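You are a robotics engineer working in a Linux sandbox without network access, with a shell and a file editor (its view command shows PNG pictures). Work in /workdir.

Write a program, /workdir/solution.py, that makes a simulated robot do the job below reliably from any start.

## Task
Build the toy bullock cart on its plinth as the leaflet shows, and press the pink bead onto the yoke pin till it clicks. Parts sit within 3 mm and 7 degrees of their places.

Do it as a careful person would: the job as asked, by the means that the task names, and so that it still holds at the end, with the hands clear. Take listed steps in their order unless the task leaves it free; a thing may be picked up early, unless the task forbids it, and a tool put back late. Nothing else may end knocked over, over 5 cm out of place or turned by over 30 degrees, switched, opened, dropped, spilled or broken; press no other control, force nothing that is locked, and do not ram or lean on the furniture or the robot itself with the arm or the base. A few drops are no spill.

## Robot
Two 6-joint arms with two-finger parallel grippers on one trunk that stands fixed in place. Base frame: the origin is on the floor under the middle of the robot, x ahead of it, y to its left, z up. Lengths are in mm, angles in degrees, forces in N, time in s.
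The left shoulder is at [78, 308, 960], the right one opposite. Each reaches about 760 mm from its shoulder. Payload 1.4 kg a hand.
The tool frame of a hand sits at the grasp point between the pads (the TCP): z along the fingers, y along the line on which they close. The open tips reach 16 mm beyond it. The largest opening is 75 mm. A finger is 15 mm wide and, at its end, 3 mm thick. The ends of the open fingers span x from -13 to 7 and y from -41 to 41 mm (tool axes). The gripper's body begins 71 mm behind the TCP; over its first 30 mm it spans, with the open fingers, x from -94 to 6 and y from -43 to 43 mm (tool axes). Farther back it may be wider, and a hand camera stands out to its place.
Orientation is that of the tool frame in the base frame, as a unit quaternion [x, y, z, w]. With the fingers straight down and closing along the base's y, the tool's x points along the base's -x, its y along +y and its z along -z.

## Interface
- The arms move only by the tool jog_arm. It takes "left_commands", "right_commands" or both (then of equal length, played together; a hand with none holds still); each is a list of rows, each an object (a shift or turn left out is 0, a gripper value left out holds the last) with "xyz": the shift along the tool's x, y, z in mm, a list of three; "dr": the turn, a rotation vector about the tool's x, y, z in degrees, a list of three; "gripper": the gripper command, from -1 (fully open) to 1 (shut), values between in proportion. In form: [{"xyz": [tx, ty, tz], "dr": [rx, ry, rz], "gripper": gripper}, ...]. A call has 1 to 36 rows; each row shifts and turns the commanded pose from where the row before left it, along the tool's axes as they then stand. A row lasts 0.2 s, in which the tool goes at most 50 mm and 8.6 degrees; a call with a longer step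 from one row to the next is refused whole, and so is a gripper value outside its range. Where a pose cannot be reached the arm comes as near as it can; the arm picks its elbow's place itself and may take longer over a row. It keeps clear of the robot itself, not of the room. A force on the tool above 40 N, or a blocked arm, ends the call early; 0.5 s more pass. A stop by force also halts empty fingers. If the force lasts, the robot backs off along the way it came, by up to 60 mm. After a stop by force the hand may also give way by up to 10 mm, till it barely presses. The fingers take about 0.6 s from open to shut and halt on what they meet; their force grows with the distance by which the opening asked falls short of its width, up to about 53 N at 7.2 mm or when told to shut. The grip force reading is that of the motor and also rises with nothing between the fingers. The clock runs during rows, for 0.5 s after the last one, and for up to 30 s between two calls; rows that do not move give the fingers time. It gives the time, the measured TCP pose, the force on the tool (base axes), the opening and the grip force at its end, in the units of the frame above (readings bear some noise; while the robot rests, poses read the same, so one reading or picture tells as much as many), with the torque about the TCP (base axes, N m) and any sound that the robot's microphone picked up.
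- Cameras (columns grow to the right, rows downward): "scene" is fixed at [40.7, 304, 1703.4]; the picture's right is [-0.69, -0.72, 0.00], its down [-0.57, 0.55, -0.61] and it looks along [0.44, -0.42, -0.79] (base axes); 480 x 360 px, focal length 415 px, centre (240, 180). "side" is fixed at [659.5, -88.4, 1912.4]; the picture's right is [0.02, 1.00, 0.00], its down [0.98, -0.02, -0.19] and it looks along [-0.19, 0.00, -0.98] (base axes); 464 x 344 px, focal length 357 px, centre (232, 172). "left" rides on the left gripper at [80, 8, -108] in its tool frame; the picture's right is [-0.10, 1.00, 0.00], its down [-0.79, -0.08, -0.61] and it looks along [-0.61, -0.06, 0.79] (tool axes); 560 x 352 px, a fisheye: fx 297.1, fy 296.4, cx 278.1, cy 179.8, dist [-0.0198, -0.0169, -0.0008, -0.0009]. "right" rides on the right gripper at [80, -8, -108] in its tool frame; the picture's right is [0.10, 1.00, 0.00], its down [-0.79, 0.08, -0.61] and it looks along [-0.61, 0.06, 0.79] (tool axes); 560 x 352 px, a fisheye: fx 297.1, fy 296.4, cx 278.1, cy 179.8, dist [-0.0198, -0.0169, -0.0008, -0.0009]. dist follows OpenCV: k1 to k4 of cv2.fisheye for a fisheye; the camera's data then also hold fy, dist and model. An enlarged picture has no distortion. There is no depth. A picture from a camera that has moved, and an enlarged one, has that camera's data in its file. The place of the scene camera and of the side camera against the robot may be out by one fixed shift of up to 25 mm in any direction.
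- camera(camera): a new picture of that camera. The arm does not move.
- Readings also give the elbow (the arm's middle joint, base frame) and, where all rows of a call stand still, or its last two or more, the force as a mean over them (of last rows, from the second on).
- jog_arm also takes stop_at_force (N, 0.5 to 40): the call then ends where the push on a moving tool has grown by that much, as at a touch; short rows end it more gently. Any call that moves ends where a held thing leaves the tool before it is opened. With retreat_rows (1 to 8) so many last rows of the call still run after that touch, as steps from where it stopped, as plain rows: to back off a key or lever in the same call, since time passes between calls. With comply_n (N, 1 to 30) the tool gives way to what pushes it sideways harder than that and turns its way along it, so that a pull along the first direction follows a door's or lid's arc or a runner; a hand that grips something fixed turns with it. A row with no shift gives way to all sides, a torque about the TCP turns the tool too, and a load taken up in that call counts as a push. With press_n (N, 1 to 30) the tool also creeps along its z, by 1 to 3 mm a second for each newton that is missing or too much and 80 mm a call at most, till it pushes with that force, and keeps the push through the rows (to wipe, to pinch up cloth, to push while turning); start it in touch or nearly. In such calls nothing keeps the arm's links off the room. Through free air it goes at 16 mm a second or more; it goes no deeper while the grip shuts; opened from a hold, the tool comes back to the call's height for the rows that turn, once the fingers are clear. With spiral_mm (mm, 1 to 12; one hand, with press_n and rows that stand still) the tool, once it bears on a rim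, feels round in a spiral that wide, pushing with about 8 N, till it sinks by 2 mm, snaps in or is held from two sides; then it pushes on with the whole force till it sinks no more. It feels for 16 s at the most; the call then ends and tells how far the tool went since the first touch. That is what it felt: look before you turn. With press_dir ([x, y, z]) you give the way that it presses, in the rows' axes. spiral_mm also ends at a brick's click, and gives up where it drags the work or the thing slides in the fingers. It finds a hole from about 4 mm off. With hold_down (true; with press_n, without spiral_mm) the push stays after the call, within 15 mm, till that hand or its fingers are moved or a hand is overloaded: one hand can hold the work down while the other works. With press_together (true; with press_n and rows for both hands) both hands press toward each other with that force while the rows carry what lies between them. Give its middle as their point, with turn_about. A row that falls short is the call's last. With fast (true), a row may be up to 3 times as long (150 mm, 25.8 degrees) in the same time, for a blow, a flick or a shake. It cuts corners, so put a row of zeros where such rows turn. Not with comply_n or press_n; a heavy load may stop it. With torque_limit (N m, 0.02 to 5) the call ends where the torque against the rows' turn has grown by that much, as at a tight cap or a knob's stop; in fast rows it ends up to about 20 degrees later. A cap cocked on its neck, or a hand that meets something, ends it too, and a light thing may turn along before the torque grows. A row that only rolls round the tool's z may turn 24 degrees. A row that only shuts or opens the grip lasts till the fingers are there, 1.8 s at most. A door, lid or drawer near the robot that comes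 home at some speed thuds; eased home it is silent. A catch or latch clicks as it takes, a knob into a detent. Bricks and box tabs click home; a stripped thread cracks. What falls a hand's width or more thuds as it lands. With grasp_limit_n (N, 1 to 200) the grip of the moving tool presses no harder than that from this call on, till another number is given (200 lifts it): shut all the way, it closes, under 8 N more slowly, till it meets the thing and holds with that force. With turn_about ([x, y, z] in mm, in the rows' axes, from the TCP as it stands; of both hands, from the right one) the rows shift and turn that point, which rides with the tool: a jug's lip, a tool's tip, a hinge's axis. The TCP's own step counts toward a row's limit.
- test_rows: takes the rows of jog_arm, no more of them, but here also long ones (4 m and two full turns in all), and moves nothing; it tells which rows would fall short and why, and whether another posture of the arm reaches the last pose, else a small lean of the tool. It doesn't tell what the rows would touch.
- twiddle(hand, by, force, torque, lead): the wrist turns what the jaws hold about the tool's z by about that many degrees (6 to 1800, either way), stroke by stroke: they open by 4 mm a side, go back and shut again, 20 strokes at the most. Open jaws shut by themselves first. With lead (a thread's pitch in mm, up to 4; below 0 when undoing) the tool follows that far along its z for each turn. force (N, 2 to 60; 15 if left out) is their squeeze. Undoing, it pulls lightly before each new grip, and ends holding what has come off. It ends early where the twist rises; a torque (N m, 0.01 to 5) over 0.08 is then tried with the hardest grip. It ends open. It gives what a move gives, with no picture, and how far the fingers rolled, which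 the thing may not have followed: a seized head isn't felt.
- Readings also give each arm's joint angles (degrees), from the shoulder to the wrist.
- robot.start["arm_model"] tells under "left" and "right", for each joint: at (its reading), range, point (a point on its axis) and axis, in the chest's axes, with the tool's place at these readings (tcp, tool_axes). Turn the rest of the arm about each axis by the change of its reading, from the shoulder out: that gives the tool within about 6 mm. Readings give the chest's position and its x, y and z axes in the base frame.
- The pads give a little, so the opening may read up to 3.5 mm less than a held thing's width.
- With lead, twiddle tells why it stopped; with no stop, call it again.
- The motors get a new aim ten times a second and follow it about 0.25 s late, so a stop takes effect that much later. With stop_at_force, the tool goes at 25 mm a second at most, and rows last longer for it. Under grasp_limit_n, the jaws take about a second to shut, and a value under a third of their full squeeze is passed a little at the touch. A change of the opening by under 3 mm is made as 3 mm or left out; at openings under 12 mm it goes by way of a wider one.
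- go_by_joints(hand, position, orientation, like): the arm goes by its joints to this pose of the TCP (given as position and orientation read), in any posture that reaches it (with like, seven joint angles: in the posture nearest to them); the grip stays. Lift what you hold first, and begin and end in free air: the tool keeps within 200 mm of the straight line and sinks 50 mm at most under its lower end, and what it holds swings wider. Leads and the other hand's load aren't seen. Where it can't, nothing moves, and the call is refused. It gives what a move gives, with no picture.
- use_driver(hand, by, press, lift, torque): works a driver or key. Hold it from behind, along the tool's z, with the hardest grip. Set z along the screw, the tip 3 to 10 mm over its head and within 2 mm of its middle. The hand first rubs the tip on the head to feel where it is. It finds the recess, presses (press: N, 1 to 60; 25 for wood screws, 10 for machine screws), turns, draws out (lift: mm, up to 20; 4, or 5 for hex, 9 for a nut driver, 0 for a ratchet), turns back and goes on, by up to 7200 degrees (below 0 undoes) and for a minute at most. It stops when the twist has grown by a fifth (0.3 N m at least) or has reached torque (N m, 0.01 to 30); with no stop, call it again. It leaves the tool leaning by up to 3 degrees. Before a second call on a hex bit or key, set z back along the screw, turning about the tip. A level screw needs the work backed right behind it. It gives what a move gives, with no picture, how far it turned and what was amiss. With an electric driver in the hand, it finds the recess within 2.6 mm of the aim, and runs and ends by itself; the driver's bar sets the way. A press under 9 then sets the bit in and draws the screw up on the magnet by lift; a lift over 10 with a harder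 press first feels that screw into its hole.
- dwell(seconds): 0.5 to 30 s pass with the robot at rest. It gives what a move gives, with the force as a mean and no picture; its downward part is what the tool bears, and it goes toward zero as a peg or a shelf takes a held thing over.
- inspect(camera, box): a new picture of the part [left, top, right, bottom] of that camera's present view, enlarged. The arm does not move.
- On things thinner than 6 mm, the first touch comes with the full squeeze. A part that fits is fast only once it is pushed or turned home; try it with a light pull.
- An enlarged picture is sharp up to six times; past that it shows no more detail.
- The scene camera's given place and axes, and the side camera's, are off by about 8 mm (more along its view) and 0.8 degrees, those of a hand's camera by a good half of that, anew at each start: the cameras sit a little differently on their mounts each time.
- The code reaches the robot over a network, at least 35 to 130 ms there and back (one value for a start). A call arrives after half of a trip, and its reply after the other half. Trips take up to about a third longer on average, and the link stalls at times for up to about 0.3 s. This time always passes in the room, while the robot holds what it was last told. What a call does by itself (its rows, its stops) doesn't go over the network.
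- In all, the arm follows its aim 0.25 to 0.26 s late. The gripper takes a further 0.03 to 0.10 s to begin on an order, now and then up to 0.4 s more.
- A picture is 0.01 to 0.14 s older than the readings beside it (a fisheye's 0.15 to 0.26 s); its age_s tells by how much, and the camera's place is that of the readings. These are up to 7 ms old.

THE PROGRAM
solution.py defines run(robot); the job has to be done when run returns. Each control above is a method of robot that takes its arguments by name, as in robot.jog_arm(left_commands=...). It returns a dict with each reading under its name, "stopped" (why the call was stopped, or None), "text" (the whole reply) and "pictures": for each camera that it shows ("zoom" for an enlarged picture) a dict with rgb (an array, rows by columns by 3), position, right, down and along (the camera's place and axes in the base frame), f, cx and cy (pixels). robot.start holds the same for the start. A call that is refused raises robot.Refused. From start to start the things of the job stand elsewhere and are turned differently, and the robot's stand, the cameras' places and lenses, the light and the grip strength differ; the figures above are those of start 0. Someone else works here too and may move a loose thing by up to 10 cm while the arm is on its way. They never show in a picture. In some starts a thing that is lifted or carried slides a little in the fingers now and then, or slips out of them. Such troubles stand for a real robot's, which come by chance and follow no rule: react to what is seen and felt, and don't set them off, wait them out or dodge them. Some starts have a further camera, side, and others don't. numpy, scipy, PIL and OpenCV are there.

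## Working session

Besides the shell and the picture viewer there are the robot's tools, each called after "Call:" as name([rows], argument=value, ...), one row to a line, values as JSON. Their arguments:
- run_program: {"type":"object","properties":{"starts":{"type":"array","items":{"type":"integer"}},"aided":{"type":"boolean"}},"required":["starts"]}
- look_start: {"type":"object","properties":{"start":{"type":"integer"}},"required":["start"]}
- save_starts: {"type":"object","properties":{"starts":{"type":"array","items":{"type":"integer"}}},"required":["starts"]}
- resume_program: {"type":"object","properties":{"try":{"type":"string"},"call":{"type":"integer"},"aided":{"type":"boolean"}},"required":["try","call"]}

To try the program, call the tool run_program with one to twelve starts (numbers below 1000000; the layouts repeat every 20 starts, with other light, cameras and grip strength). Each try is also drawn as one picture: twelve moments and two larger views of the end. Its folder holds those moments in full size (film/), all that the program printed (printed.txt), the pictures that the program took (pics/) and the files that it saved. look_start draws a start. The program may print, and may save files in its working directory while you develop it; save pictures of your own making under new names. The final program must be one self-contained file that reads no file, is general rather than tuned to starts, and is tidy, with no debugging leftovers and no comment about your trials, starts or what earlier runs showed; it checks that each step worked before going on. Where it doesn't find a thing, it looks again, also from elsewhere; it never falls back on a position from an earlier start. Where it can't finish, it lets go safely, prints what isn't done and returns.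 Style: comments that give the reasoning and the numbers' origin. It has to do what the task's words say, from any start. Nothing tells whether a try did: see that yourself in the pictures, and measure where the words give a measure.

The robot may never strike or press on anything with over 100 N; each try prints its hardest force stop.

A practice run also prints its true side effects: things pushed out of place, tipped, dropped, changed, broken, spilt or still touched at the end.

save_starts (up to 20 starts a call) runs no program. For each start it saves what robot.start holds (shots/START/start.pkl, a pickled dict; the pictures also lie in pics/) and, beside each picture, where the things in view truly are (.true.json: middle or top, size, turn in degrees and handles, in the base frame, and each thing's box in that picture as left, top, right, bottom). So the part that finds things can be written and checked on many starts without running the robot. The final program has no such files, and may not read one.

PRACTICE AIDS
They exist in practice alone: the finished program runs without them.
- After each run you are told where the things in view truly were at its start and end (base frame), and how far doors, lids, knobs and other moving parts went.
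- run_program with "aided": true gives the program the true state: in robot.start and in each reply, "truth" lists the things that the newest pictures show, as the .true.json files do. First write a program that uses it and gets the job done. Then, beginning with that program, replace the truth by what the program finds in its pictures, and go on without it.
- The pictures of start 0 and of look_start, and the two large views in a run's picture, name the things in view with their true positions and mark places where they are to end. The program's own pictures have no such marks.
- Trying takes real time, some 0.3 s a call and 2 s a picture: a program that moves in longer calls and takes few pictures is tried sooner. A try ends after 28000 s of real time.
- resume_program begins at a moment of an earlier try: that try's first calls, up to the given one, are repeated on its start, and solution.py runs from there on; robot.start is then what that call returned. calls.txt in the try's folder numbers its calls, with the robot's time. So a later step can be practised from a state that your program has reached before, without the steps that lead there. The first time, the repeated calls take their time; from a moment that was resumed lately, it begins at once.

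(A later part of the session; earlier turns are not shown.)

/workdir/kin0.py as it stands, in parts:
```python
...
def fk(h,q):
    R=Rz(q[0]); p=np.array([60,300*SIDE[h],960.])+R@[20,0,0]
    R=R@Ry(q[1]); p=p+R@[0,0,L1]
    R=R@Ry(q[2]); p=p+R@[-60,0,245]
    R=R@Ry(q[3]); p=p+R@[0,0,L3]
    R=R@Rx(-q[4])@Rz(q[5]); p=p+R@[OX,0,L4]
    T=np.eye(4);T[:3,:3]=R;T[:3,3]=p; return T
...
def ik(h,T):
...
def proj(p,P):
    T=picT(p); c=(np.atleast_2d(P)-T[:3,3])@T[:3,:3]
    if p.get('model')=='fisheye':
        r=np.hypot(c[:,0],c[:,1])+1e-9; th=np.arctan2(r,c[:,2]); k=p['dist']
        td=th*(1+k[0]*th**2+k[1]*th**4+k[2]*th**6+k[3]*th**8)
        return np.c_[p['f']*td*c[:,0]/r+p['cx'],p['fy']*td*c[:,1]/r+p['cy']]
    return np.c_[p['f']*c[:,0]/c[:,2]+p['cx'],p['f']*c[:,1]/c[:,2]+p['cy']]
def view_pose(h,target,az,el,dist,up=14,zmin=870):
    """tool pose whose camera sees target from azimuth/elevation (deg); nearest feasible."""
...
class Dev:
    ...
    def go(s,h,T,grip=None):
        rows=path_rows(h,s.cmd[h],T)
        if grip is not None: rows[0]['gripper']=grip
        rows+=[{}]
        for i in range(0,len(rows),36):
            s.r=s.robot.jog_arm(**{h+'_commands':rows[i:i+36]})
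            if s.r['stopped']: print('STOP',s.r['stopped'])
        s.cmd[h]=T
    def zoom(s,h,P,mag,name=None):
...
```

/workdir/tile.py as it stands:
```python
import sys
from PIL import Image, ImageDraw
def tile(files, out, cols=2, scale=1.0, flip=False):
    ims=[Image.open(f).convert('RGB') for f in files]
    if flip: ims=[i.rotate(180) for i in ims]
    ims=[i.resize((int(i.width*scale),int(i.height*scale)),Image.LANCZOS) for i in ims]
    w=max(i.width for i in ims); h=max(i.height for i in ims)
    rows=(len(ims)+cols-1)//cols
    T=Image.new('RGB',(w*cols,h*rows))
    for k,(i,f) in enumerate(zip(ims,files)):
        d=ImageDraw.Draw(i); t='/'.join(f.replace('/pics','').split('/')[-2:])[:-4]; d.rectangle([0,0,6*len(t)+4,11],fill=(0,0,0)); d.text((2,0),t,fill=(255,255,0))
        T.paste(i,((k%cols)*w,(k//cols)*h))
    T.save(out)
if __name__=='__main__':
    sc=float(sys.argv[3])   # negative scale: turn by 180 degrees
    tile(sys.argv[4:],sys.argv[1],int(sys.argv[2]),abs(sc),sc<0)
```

View /workdir/v/a.png

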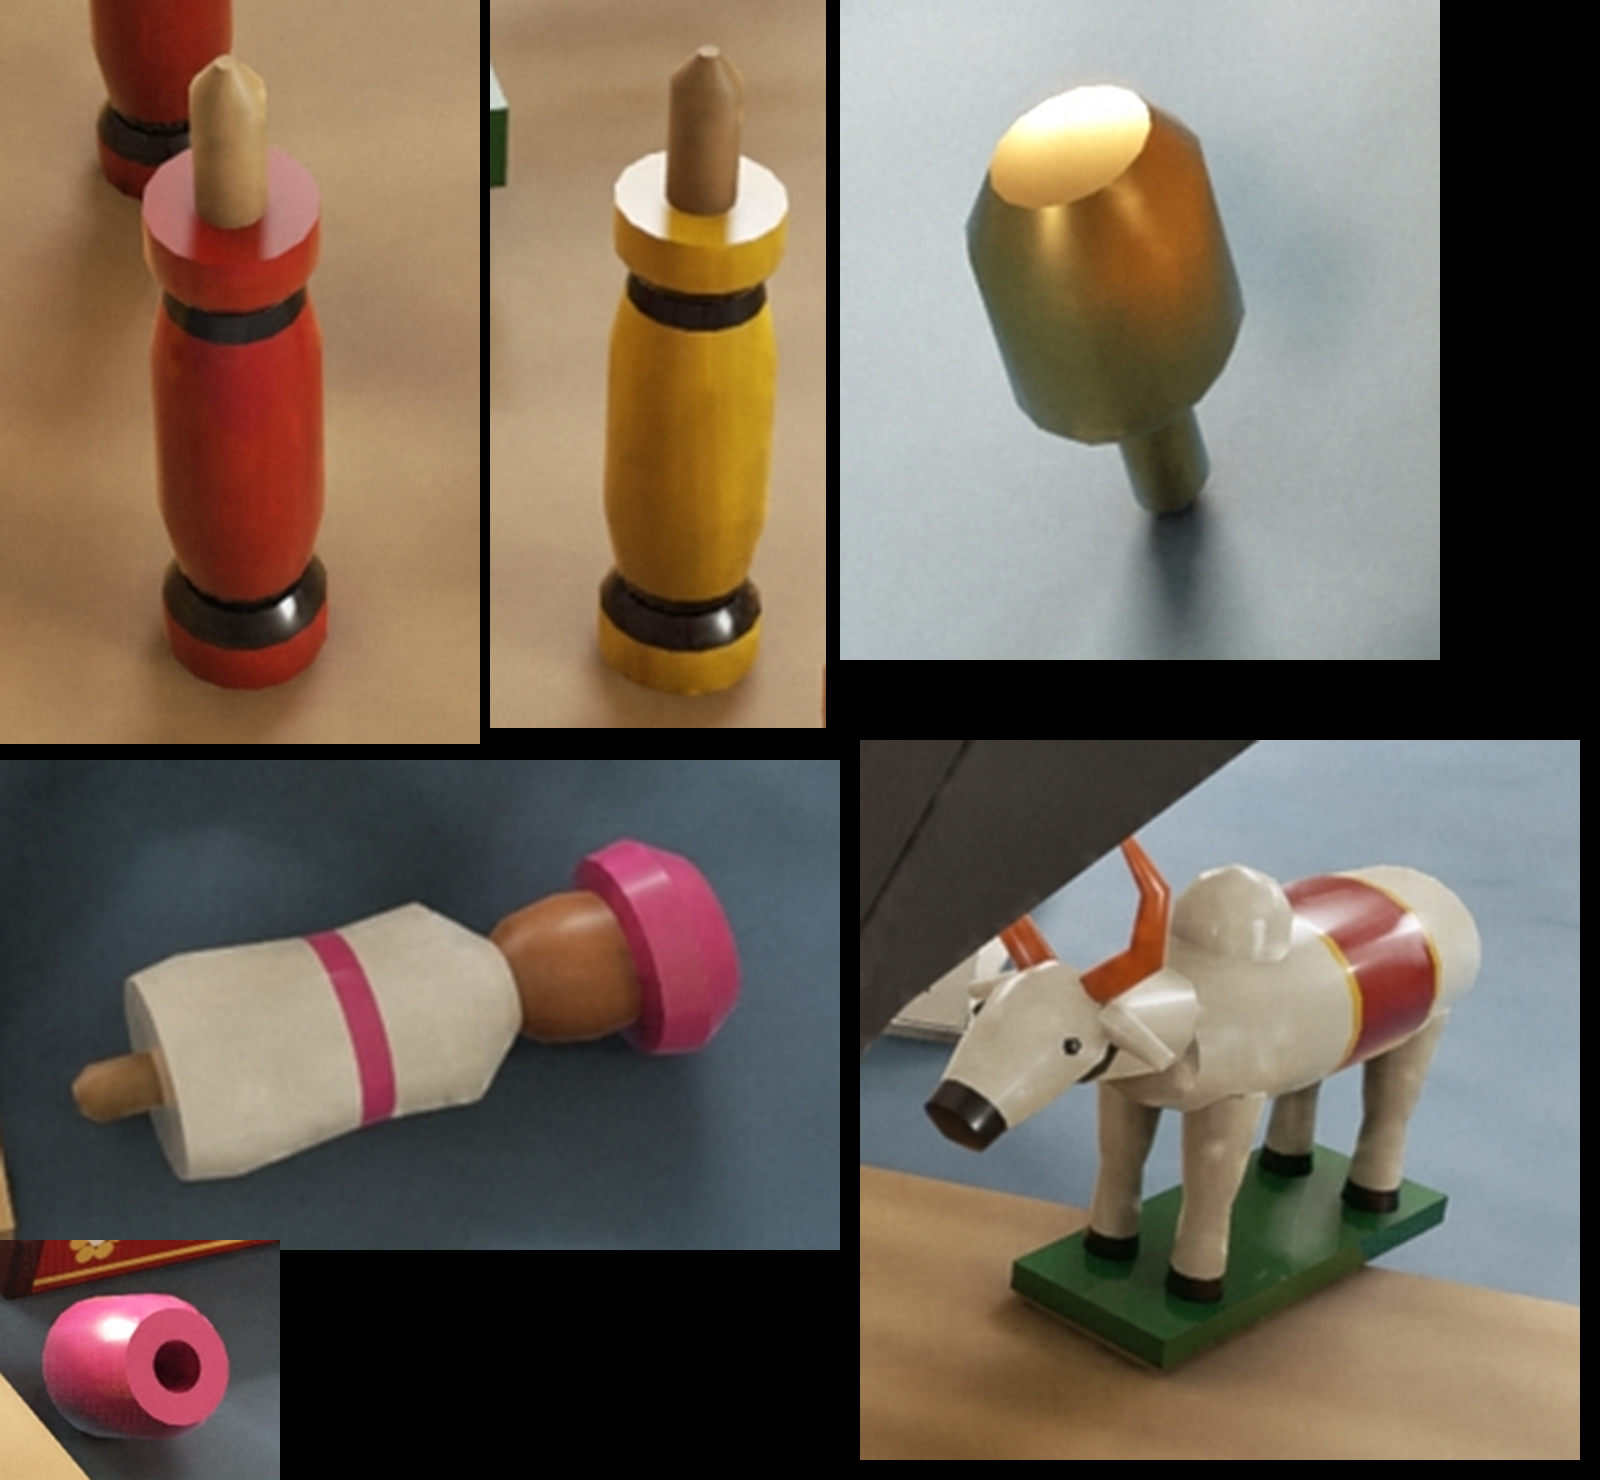

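```bash
cd /workdir && python3 - <<'EOF'
import json,glob
for s in range(20):
    th={}
    for f in glob.glob(f'shots/{s}/pics/*.true.json'):
        for t in json.load(open(f))['things']: th[(t['name'],tuple(t['centre']))]=t
    o=[]
    for t in sorted(th.values(),key=lambda t:t['name']):
        n=t['name'].split()[-1]
        if n in('linchpin','plinth','churn','bullock','bed'): o.append('%s %d,%d,%d y%d t%d'%(n[:4],*t['centre'],t['yaw'],t['tilt']))
    print(s,' | '.join(o))
EOF
cat > /tmp/rect.py <<'EOF'
import sys,pickle,numpy as np,cv2
sys.path.insert(0,'/workdir')
from kin0 import *
ims=[]
for s in range(20):
    d=f'runs/0{10+s//10}_start{s}/'
    import os
    cam='side' if os.path.exists(d+'side_L.pkl') and s not in(7,17) else 'scene'
    xs=np.arange(760,250,-1.5); ys=np.arange(600,-100,-1.5)
    P=np.stack(np.meshgrid(xs,ys,[750.],indexing='ij'),-1).reshape(-1,3)
    out=np.zeros((len(xs),len(ys),3),np.uint8)
    for k in 'ML':
        p=pickle.load(open(d+f'{cam}_{k}.pkl','rb'))['pic']; uv=proj(p,P).reshape(len(xs),len(ys),2).astype(np.float32)
        im=cv2.remap(p['rgb'],uv[...,0],uv[...,1],cv2.INTER_CUBIC); m=im.sum(2)>0; out[m]=im[m]
    cv2.putText(out,str(s),(3,18),0,.7,(255,255,0),2); ims.append(out)
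T=np.vstack([np.hstack(ims[i:i+4]) for i in range(0,20,4)]); cv2.imwrite('v/a.png',T[...,::-1])
EOF
python3 /tmp/rect.py
```

```text
0 linc 542,373,755 y55 t2 | linc 416,55,755 y15 t2 | bed 610,218,782 y-90 t0 | plin 581,-77,777 y-90 t0 | chur 359,-366,753 y-55 t97 | bull 675,-431,798 y155 t0
1 linc 442,191,761 y-15 t5 | linc 537,113,755 y-44 t2 | bed 603,295,782 y-86 t0 | plin 547,-51,777 y-168 t0 | chur 349,-358,752 y55 t99 | bull 702,-401,798 y-39 t0
2 linc 386,473,755 y-66 t2 | linc 490,464,755 y-10 t2 | bed 560,318,782 y-90 t0 | plin 533,16,777 y-88 t0 | chur 449,-499,753 y-2 t97 | bull 595,-436,798 y-140 t0
3 linc 503,370,755 y-48 t2 | linc 469,56,755 y-153 t2 | bed 610,218,782 y-90 t0 | plin 536,-126,777 y179 t0 | chur 695,-544,768 y173 t0 | bull 642,-453,798 y-12 t0
4 linc 421,424,746 y171 t90 | linc 377,110,746 y78 t90 | bed 612,268,782 y-90 t0 | plin 588,-34,777 y-94 t0 | chur 455,-385,775 y89 t0 | bull 631,-539,753 y-7 t90
5 linc 529,416,755 y-170 t2 | linc 445,373,755 y97 t2 | bed 669,259,782 y-89 t0 | plin 569,-23,777 y-173 t0 | chur 604,-495,768 y-3 t0 | bull 639,-353,798 y37 t0
6 linc 396,226,755 y1 t2 | linc 529,372,746 y3 t90 | bed 616,215,782 y-88 t0 | plin 483,-84,777 y38 t0 | chur 362,-357,753 y-96 t97 | bull 760,-540,753 y63 t90
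7 linc 385,380,760 y90 t0 | linc 505,472,755 y-149 t2 | bed 560,318,782 y-90 t0 | plin 521,11,777 y95 t0 | chur 415,-341,775 y89 t0 | bull 465,-368,798 y-89 t0
8 linc 358,173,755 y12 t2 | linc 335,407,746 y52 t90 | bed 565,352,782 y-93 t0 | plin 481,38,777 y-92 t0 | chur 386,-328,775 y90 t0 | bull 648,-417,753 y-152 t90
9 linc 481,214,755 y8 t2 | linc 462,517,755 y-62 t2 | bed 510,368,782 y-90 t0 | plin 455,43,777 y-89 t0 | chur 251,-246,753 y-83 t98 | bull 555,-338,798 y28 t0
10 linc 409,205,755 y-153 t2 | linc 373,522,755 y48 t2 | bed 560,368,782 y-90 t0 | plin 510,71,777 y-91 t0 | chur 421,-287,775 y92 t0 | bull 634,-352,798 y29 t0
11 linc 525,80,746 y-24 t90 | linc 428,372,760 y-45 t3 | bed 569,238,782 y-90 t0 | plin 480,-100,777 y-169 t0 | chur 399,-441,775 y94 t0 | bull 622,-449,798 y-41 t0
12 linc 348,467,755 y-8 t2 | linc 304,470,755 y117 t2 | bed 510,318,782 y-90 t0 | plin 473,11,777 y-89 t0 | chur 239,-261,752 y-30 t116 | bull 647,-212,753 y-89 t90
13 linc 484,464,755 y-116 t2 | linc 423,474,755 y-148 t2 | bed 610,318,782 y-90 t0 | plin 510,15,777 y105 t0 | chur 420,-440,768 y107 t0 | bull 626,-421,798 y-6 t0
14 linc 382,327,746 y84 t90 | linc 405,470,755 y-43 t2 | bed 612,314,782 y-90 t0 | plin 542,5,777 y135 t0 | chur 460,-335,775 y90 t0 | bull 675,-335,798 y-88 t0
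15 linc 492,206,755 y-23 t2 | linc 481,547,746 y170 t90 | bed 619,376,782 y-95 t0 | plin 544,66,777 y-158 t0 | chur 451,-280,775 y92 t0 | bull 581,-279,798 y-155 t0
16 linc 339,393,760 y87 t0 | linc 325,159,755 y113 t2 | bed 511,323,782 y-93 t0 | plin 480,20,777 y-90 t0 | chur 253,-366,753 y61 t98 | bull 603,-502,779 y-82 t52
17 linc 299,282,755 y-95 t0 | linc 309,163,755 y-172 t2 | bed 510,318,782 y-90 t0 | plin 457,21,777 y-94 t0 | chur 370,-485,753 y155 t97 | bull 649,-362,779 y2 t52
18 linc 501,539,746 y144 t90 | linc 402,362,760 y-71 t2 | bed 610,372,782 y-93 t0 | plin 520,62,777 y-89 t0 | chur 350,-304,752 y-90 t99 | bull 672,-392,782 y-174 t0
19 linc 397,335,755 y13 t2 | linc 404,422,755 y-150 t2 | bed 610,268,782 y-90 t0 | plin 549,-22,777 y178 t0 | chur 348,-249,752 y126 t100 | bull 767,-397,753 y-72 t90
```

View /workdir/v/a.png

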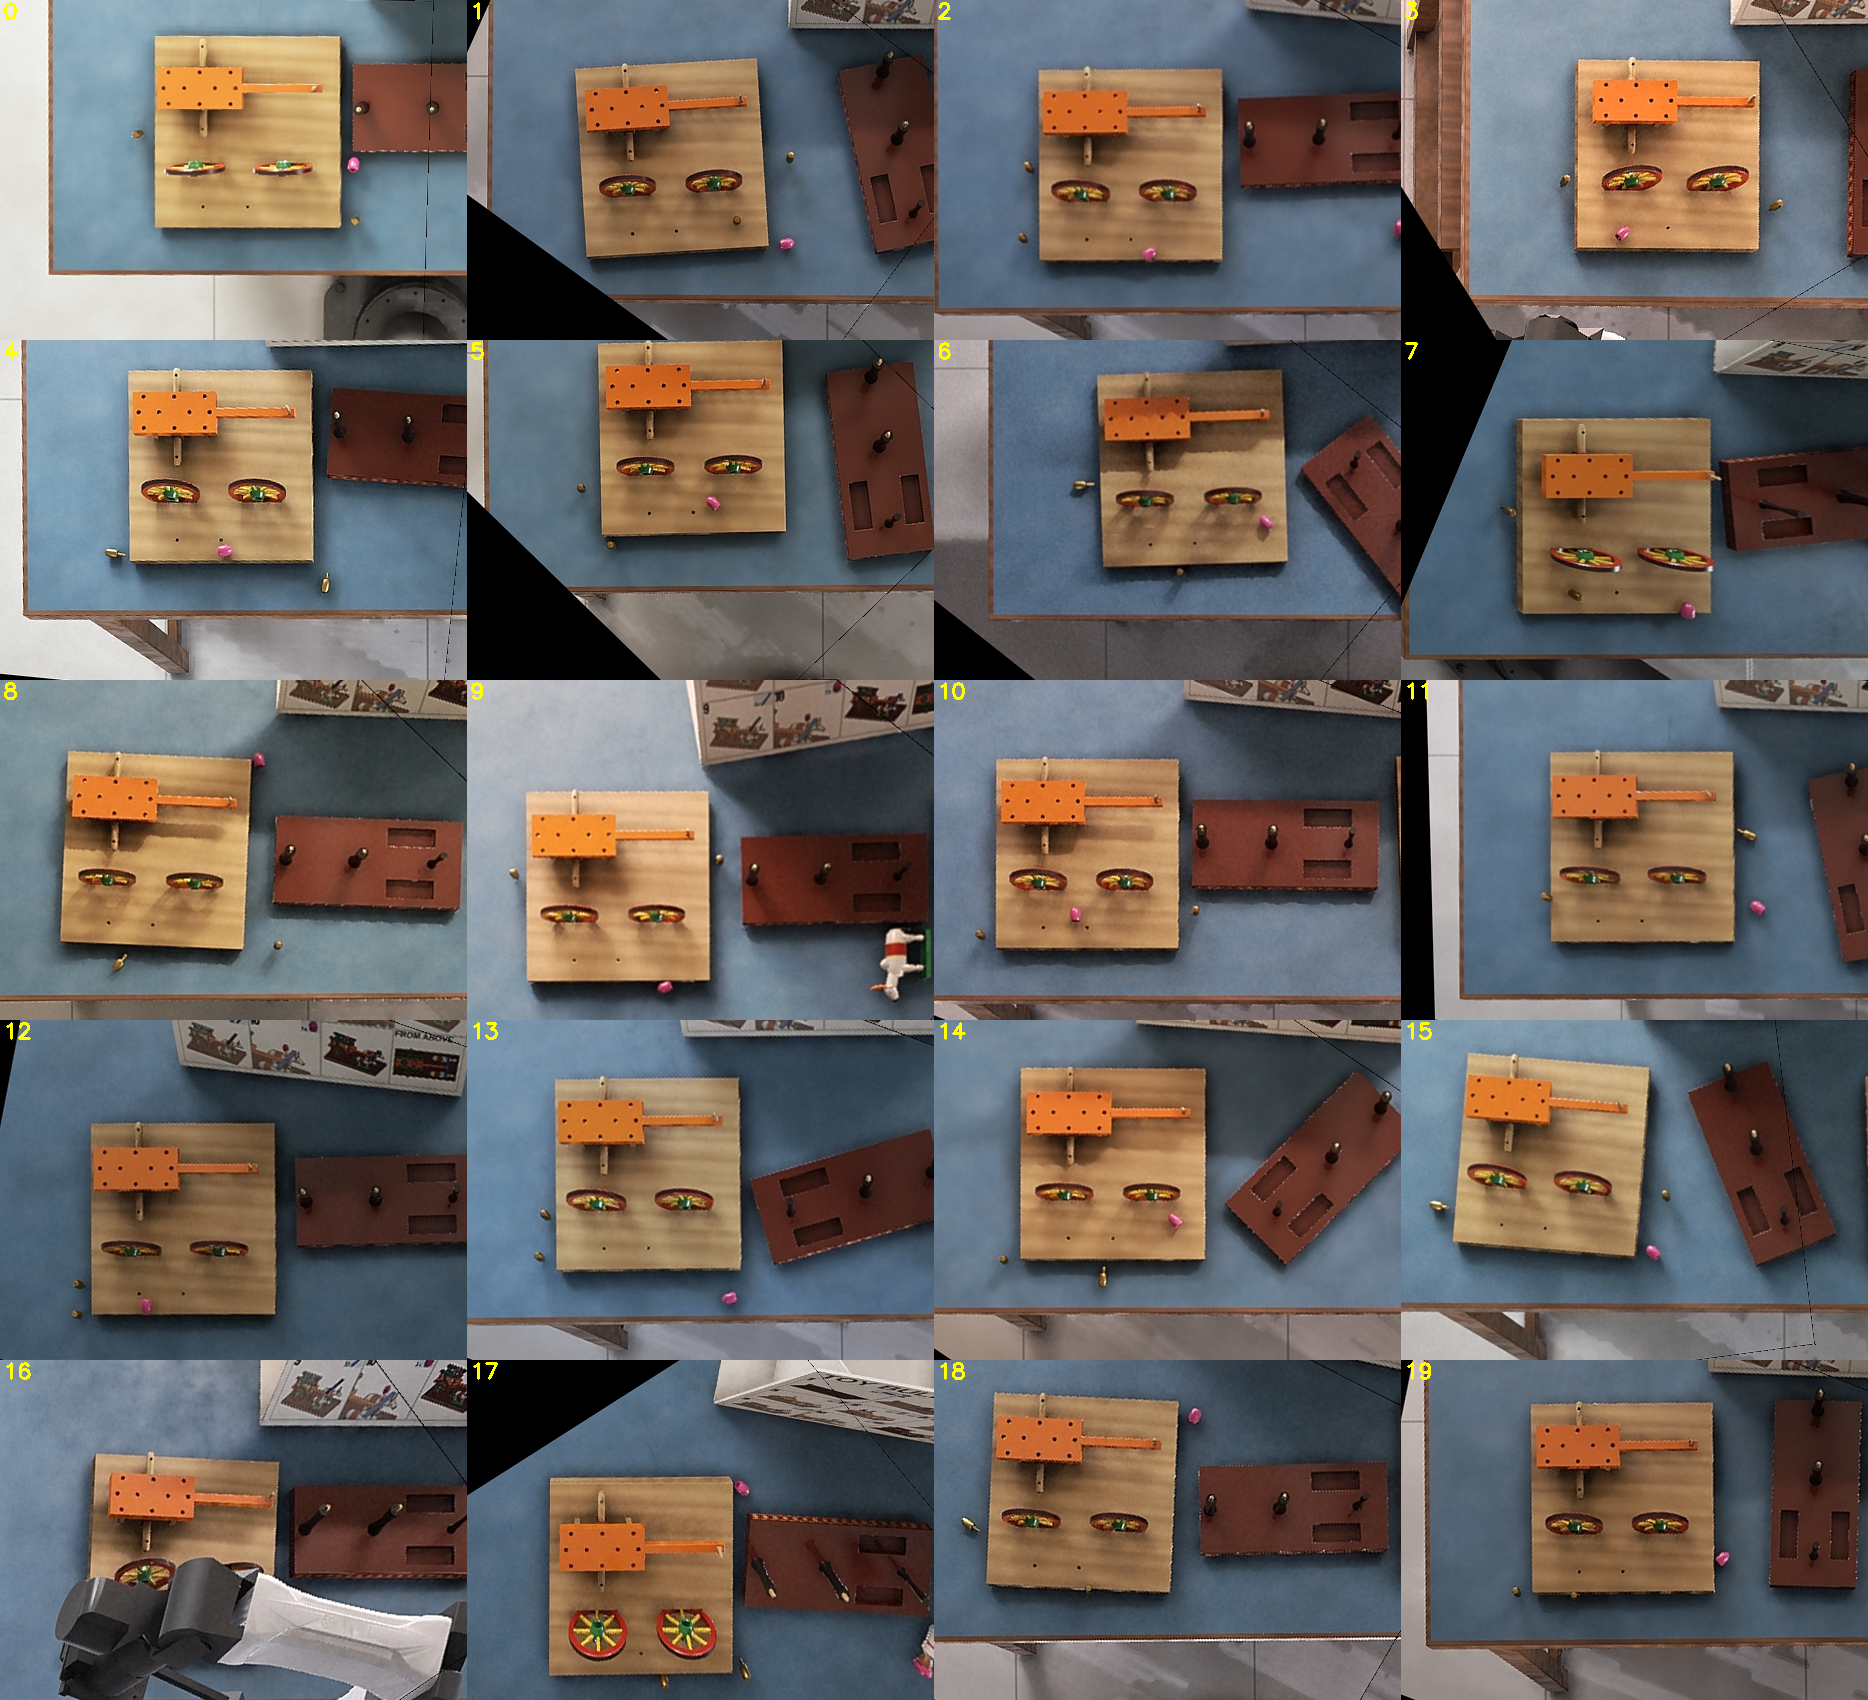

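```bash
cd /workdir && cat > solution.py <<'EOF'
import numpy as np, sys, os, time, pickle
sys.path.insert(0,'/workdir')
from kin0 import *
def run(robot):
    d=Dev(robot); s=int(os.getcwd().split('start')[-1])
    def look(h,P,az,el,dist,mag,name,zmin=850):
        T=view_pose(h,P,az,el,dist,zmin=zmin)
        if T is None: print('none',name); return
        d.go(h,T); d.zoom(h,P,mag,name)
    rng=np.random.default_rng(s)
    def cal(h,P,n,name):
        k=0
        while k<n:
            T=view_pose(h,P,rng.uniform(-70,70),rng.uniform(25,70),rng.uniform(190,300),zmin=880)
            if T is None or abs(T[1,3])<100: continue
            d.go(h,T); d.zoom(h,P,1.6,'%s%02d'%(name,k)); k+=1
            if k%4==0:
                for j in range(3):
                    T=T.copy(); T[:3,3]+=rng.normal(size=3)*5
                    if ik(h,T) is None: break
                    d.go(h,T); d.zoom(h,P,1.6,'%s%02d_%d'%(name,k-1,j))
    if s==4:
        look('left',[421,424,746],0,60,200,5,'pinA0'); look('left',[421,424,746],0,35,200,5,'pinA1')
        look('left',[377,110,746],-70,60,200,5,'pinB0'); look('left',[440,262,764],0,55,200,3,'bead0'); look('left',[440,262,764],-50,35,200,3,'bead1')
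        look('left',[612,329,790],0,15,260,3,'bedlow0'); look('left',[612,200,790],-30,15,260,3,'bedlow1')
        look('right',[455,-385,775],0,25,200,3,'churn0'); look('right',[455,-385,775],40,45,200,3,'churn1')
        look('right',[631,-539,753],-20,60,230,2.5,'bullL0')
        look('right',[588,-34,777],60,20,300,2,'plinth0')
        d.go('right',fk('right',np.radians([-60,-5,95,80,0,0])))
        cal('left',[570,300,780],16,'calL')
    else:
        look('right',[370,-80,753],50,70,220,2.2,'bullL0'); look('right',[370,-80,753],10,45,220,2.2,'bullL1');look('right',[370,-80,753],90,35,220,2.2,'bullL2')
        look('right',[555,-338,798],28,25,240,2.5,'bull0'); look('right',[555,-338,798],-62,25,240,2.2,'bull1'); look('right',[555,-338,798],80,30,240,2.2,'bull2')
        look('right',[251,-246,753],0,70,200,3,'churnL0')
        look('left',[370,-80,753],-60,40,260,2.5,'bullL3'); look('left',[295,290,750],-30,70,200,3,'bead0')
        look('left',[455,100,790],-30,20,220,2,'plinth0')
        d.go('left',fk('left',np.radians([60,-5,95,80,0,0])))
        cal('right',[450,-215,770],16,'calR')
EOF
```

```text
(no output)
```

Call:
run_program(starts=[4,9])

```text
start 4: the program ran to its end; ended at 105 s after 75 calls; force stops 0; side effects: none; picture: runs/012_start4/film.png
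truly, at the start (base frame, mm): cart plinth middle [588.0, -34.0, 777.0], turned -94.0 degrees; brass linchpin middle [421.0, 424.0, 746.0], turned 171.0 degrees; cart side rail middle [542.0, -274.0, 768.0], turned -91.0 degrees; cart wheel middle [497.0, 206.0, 785.0], turned -90.0 degrees; cart wheel middle [497.0, 331.0, 785.0], turned -90.0 degrees; brass linchpin middle [377.0, 110.0, 746.0], turned 78.0 degrees; cart side rail middle [587.0, -275.0, 768.0], turned -91.0 degrees; red cart stake middle [437.0, -280.0, 777.0], turned 89.0 degrees; wooden bullock middle [631.0, -539.0, 753.0], turned -7.0 degrees; yellow cart stake middle [438.0, -230.0, 777.0], turned 89.0 degrees; red cart stake middle [436.0, -330.0, 777.0], turned 89.0 degrees; red cart stake middle [488.0, -231.0, 777.0], turned 89.0 degrees; cart bed middle [612.0, 268.0, 782.0], turned -90.0 degrees; yellow cart stake middle [486.0, -331.0, 777.0], turned 89.0 degrees; red cart stake middle [487.0, -281.0, 777.0], turned 89.0 degrees; toy milk churn middle [455.0, -385.0, 775.0], turned 89.0 degrees
truly, at the end (base frame, mm): cart plinth middle [588.0, -34.0, 777.0], turned -94.0 degrees; brass linchpin middle [421.0, 424.0, 746.0], turned 171.0 degrees; cart side rail middle [542.0, -274.0, 768.0], turned -91.0 degrees; cart wheel middle [497.0, 206.0, 785.0], turned -90.0 degrees; cart wheel middle [497.0, 331.0, 785.0], turned -90.0 degrees; brass linchpin middle [377.0, 110.0, 746.0], turned 78.0 degrees; cart side rail middle [587.0, -275.0, 768.0], turned -91.0 degrees; red cart stake middle [437.0, -280.0, 777.0], turned 89.0 degrees; wooden bullock middle [631.0, -539.0, 753.0], turned -7.0 degrees; yellow cart stake middle [438.0, -230.0, 777.0], turned 89.0 degrees; red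 cart stake middle [436.0, -330.0, 777.0], turned 89.0 degrees; red cart stake middle [488.0, -231.0, 777.0], turned 89.0 degrees; cart bed middle [612.0, 268.0, 782.0], turned -90.0 degrees; yellow cart stake middle [486.0, -331.0, 777.0], turned 89.0 degrees; red cart stake middle [487.0, -281.0, 777.0], turned 89.0 degrees; toy milk churn middle [455.0, -385.0, 775.0], turned 89.0 degrees

start 9: the program ran to its end; ended at 98 s after 77 calls; force stops 0; side effects: none; picture: runs/012_start9/film.png
truly, at the start (base frame, mm): cart plinth middle [455.0, 43.0, 777.0], turned -89.0 degrees; brass linchpin middle [481.0, 214.0, 755.0], turned 8.0 degrees; cart side rail middle [448.0, -193.0, 768.0], turned -86.0 degrees; cart wheel middle [395.0, 306.0, 785.0], turned -90.0 degrees; cart wheel middle [395.0, 431.0, 785.0], turned -90.0 degrees; brass linchpin middle [462.0, 517.0, 755.0], turned -62.0 degrees; cart side rail middle [493.0, -190.0, 768.0], turned -86.0 degrees; red cart stake middle [344.0, -209.0, 777.0], turned 94.0 degrees; wooden bullock middle [555.0, -338.0, 798.0], turned 28.0 degrees; yellow cart stake middle [340.0, -159.0, 777.0], turned 94.0 degrees; red cart stake middle [347.0, -258.0, 777.0], turned 94.0 degrees; red cart stake middle [390.0, -155.0, 777.0], turned 94.0 degrees; cart bed middle [510.0, 368.0, 782.0], turned -90.0 degrees; yellow cart stake middle [397.0, -255.0, 777.0], turned 94.0 degrees; red cart stake middle [393.0, -205.0, 777.0], turned 94.0 degrees; toy milk churn middle [251.0, -246.0, 753.0], turned -83.0 degrees
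truly, at the end (base frame, mm): cart plinth middle [455.0, 43.0, 777.0], turned -89.0 degrees; brass linchpin middle [481.0, 214.0, 755.0], turned 8.0 degrees; cart side rail middle [448.0, -193.0, 768.0], turned -86.0 degrees; cart wheel middle [395.0, 306.0, 785.0], turned -90.0 degrees; cart wheel middle [395.0, 431.0, 785.0], turned -90.0 degrees; brass linchpin middle [462.0, 517.0, 755.0], turned -62.0 degrees; cart side rail middle [493.0, -190.0, 768.0], turned -86.0 degrees; red cart stake middle [344.0, -209.0, 777.0], turned 94.0 degrees; wooden bullock middle [555.0, -338.0, 798.0], turned 28.0 degrees; yellow cart stake middle [340.0, -159.0, 777.0], turned 94.0 degrees; red cart stake middle [347.0, -258.0, 777.0], turned 94.0 degrees; red cart stake middle [390.0, -155.0, 777.0], turned 94.0 degrees; cart bed middle [510.0, 368.0, 782.0], turned -90.0 degrees; yellow cart stake middle [397.0, -255.0, 777.0], turned 94.0 degrees; red cart stake middle [393.0, -205.0, 777.0], turned 94.0 degrees; toy milk churn middle [251.0, -246.0, 753.0], turned -83.0 degrees
```

```bash
cd /workdir && python3 tile.py v/a.png 4 -0.85 runs/012_start4/{pinA0,pinB0,bead0,bead1,bedlow0,bedlow1,churn0,plinth0}.png runs/012_start9/{bullL0,bullL1,bull0,bull1,bull2,churnL0,bead0,plinth0}.png
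```

```text
(no output)
```

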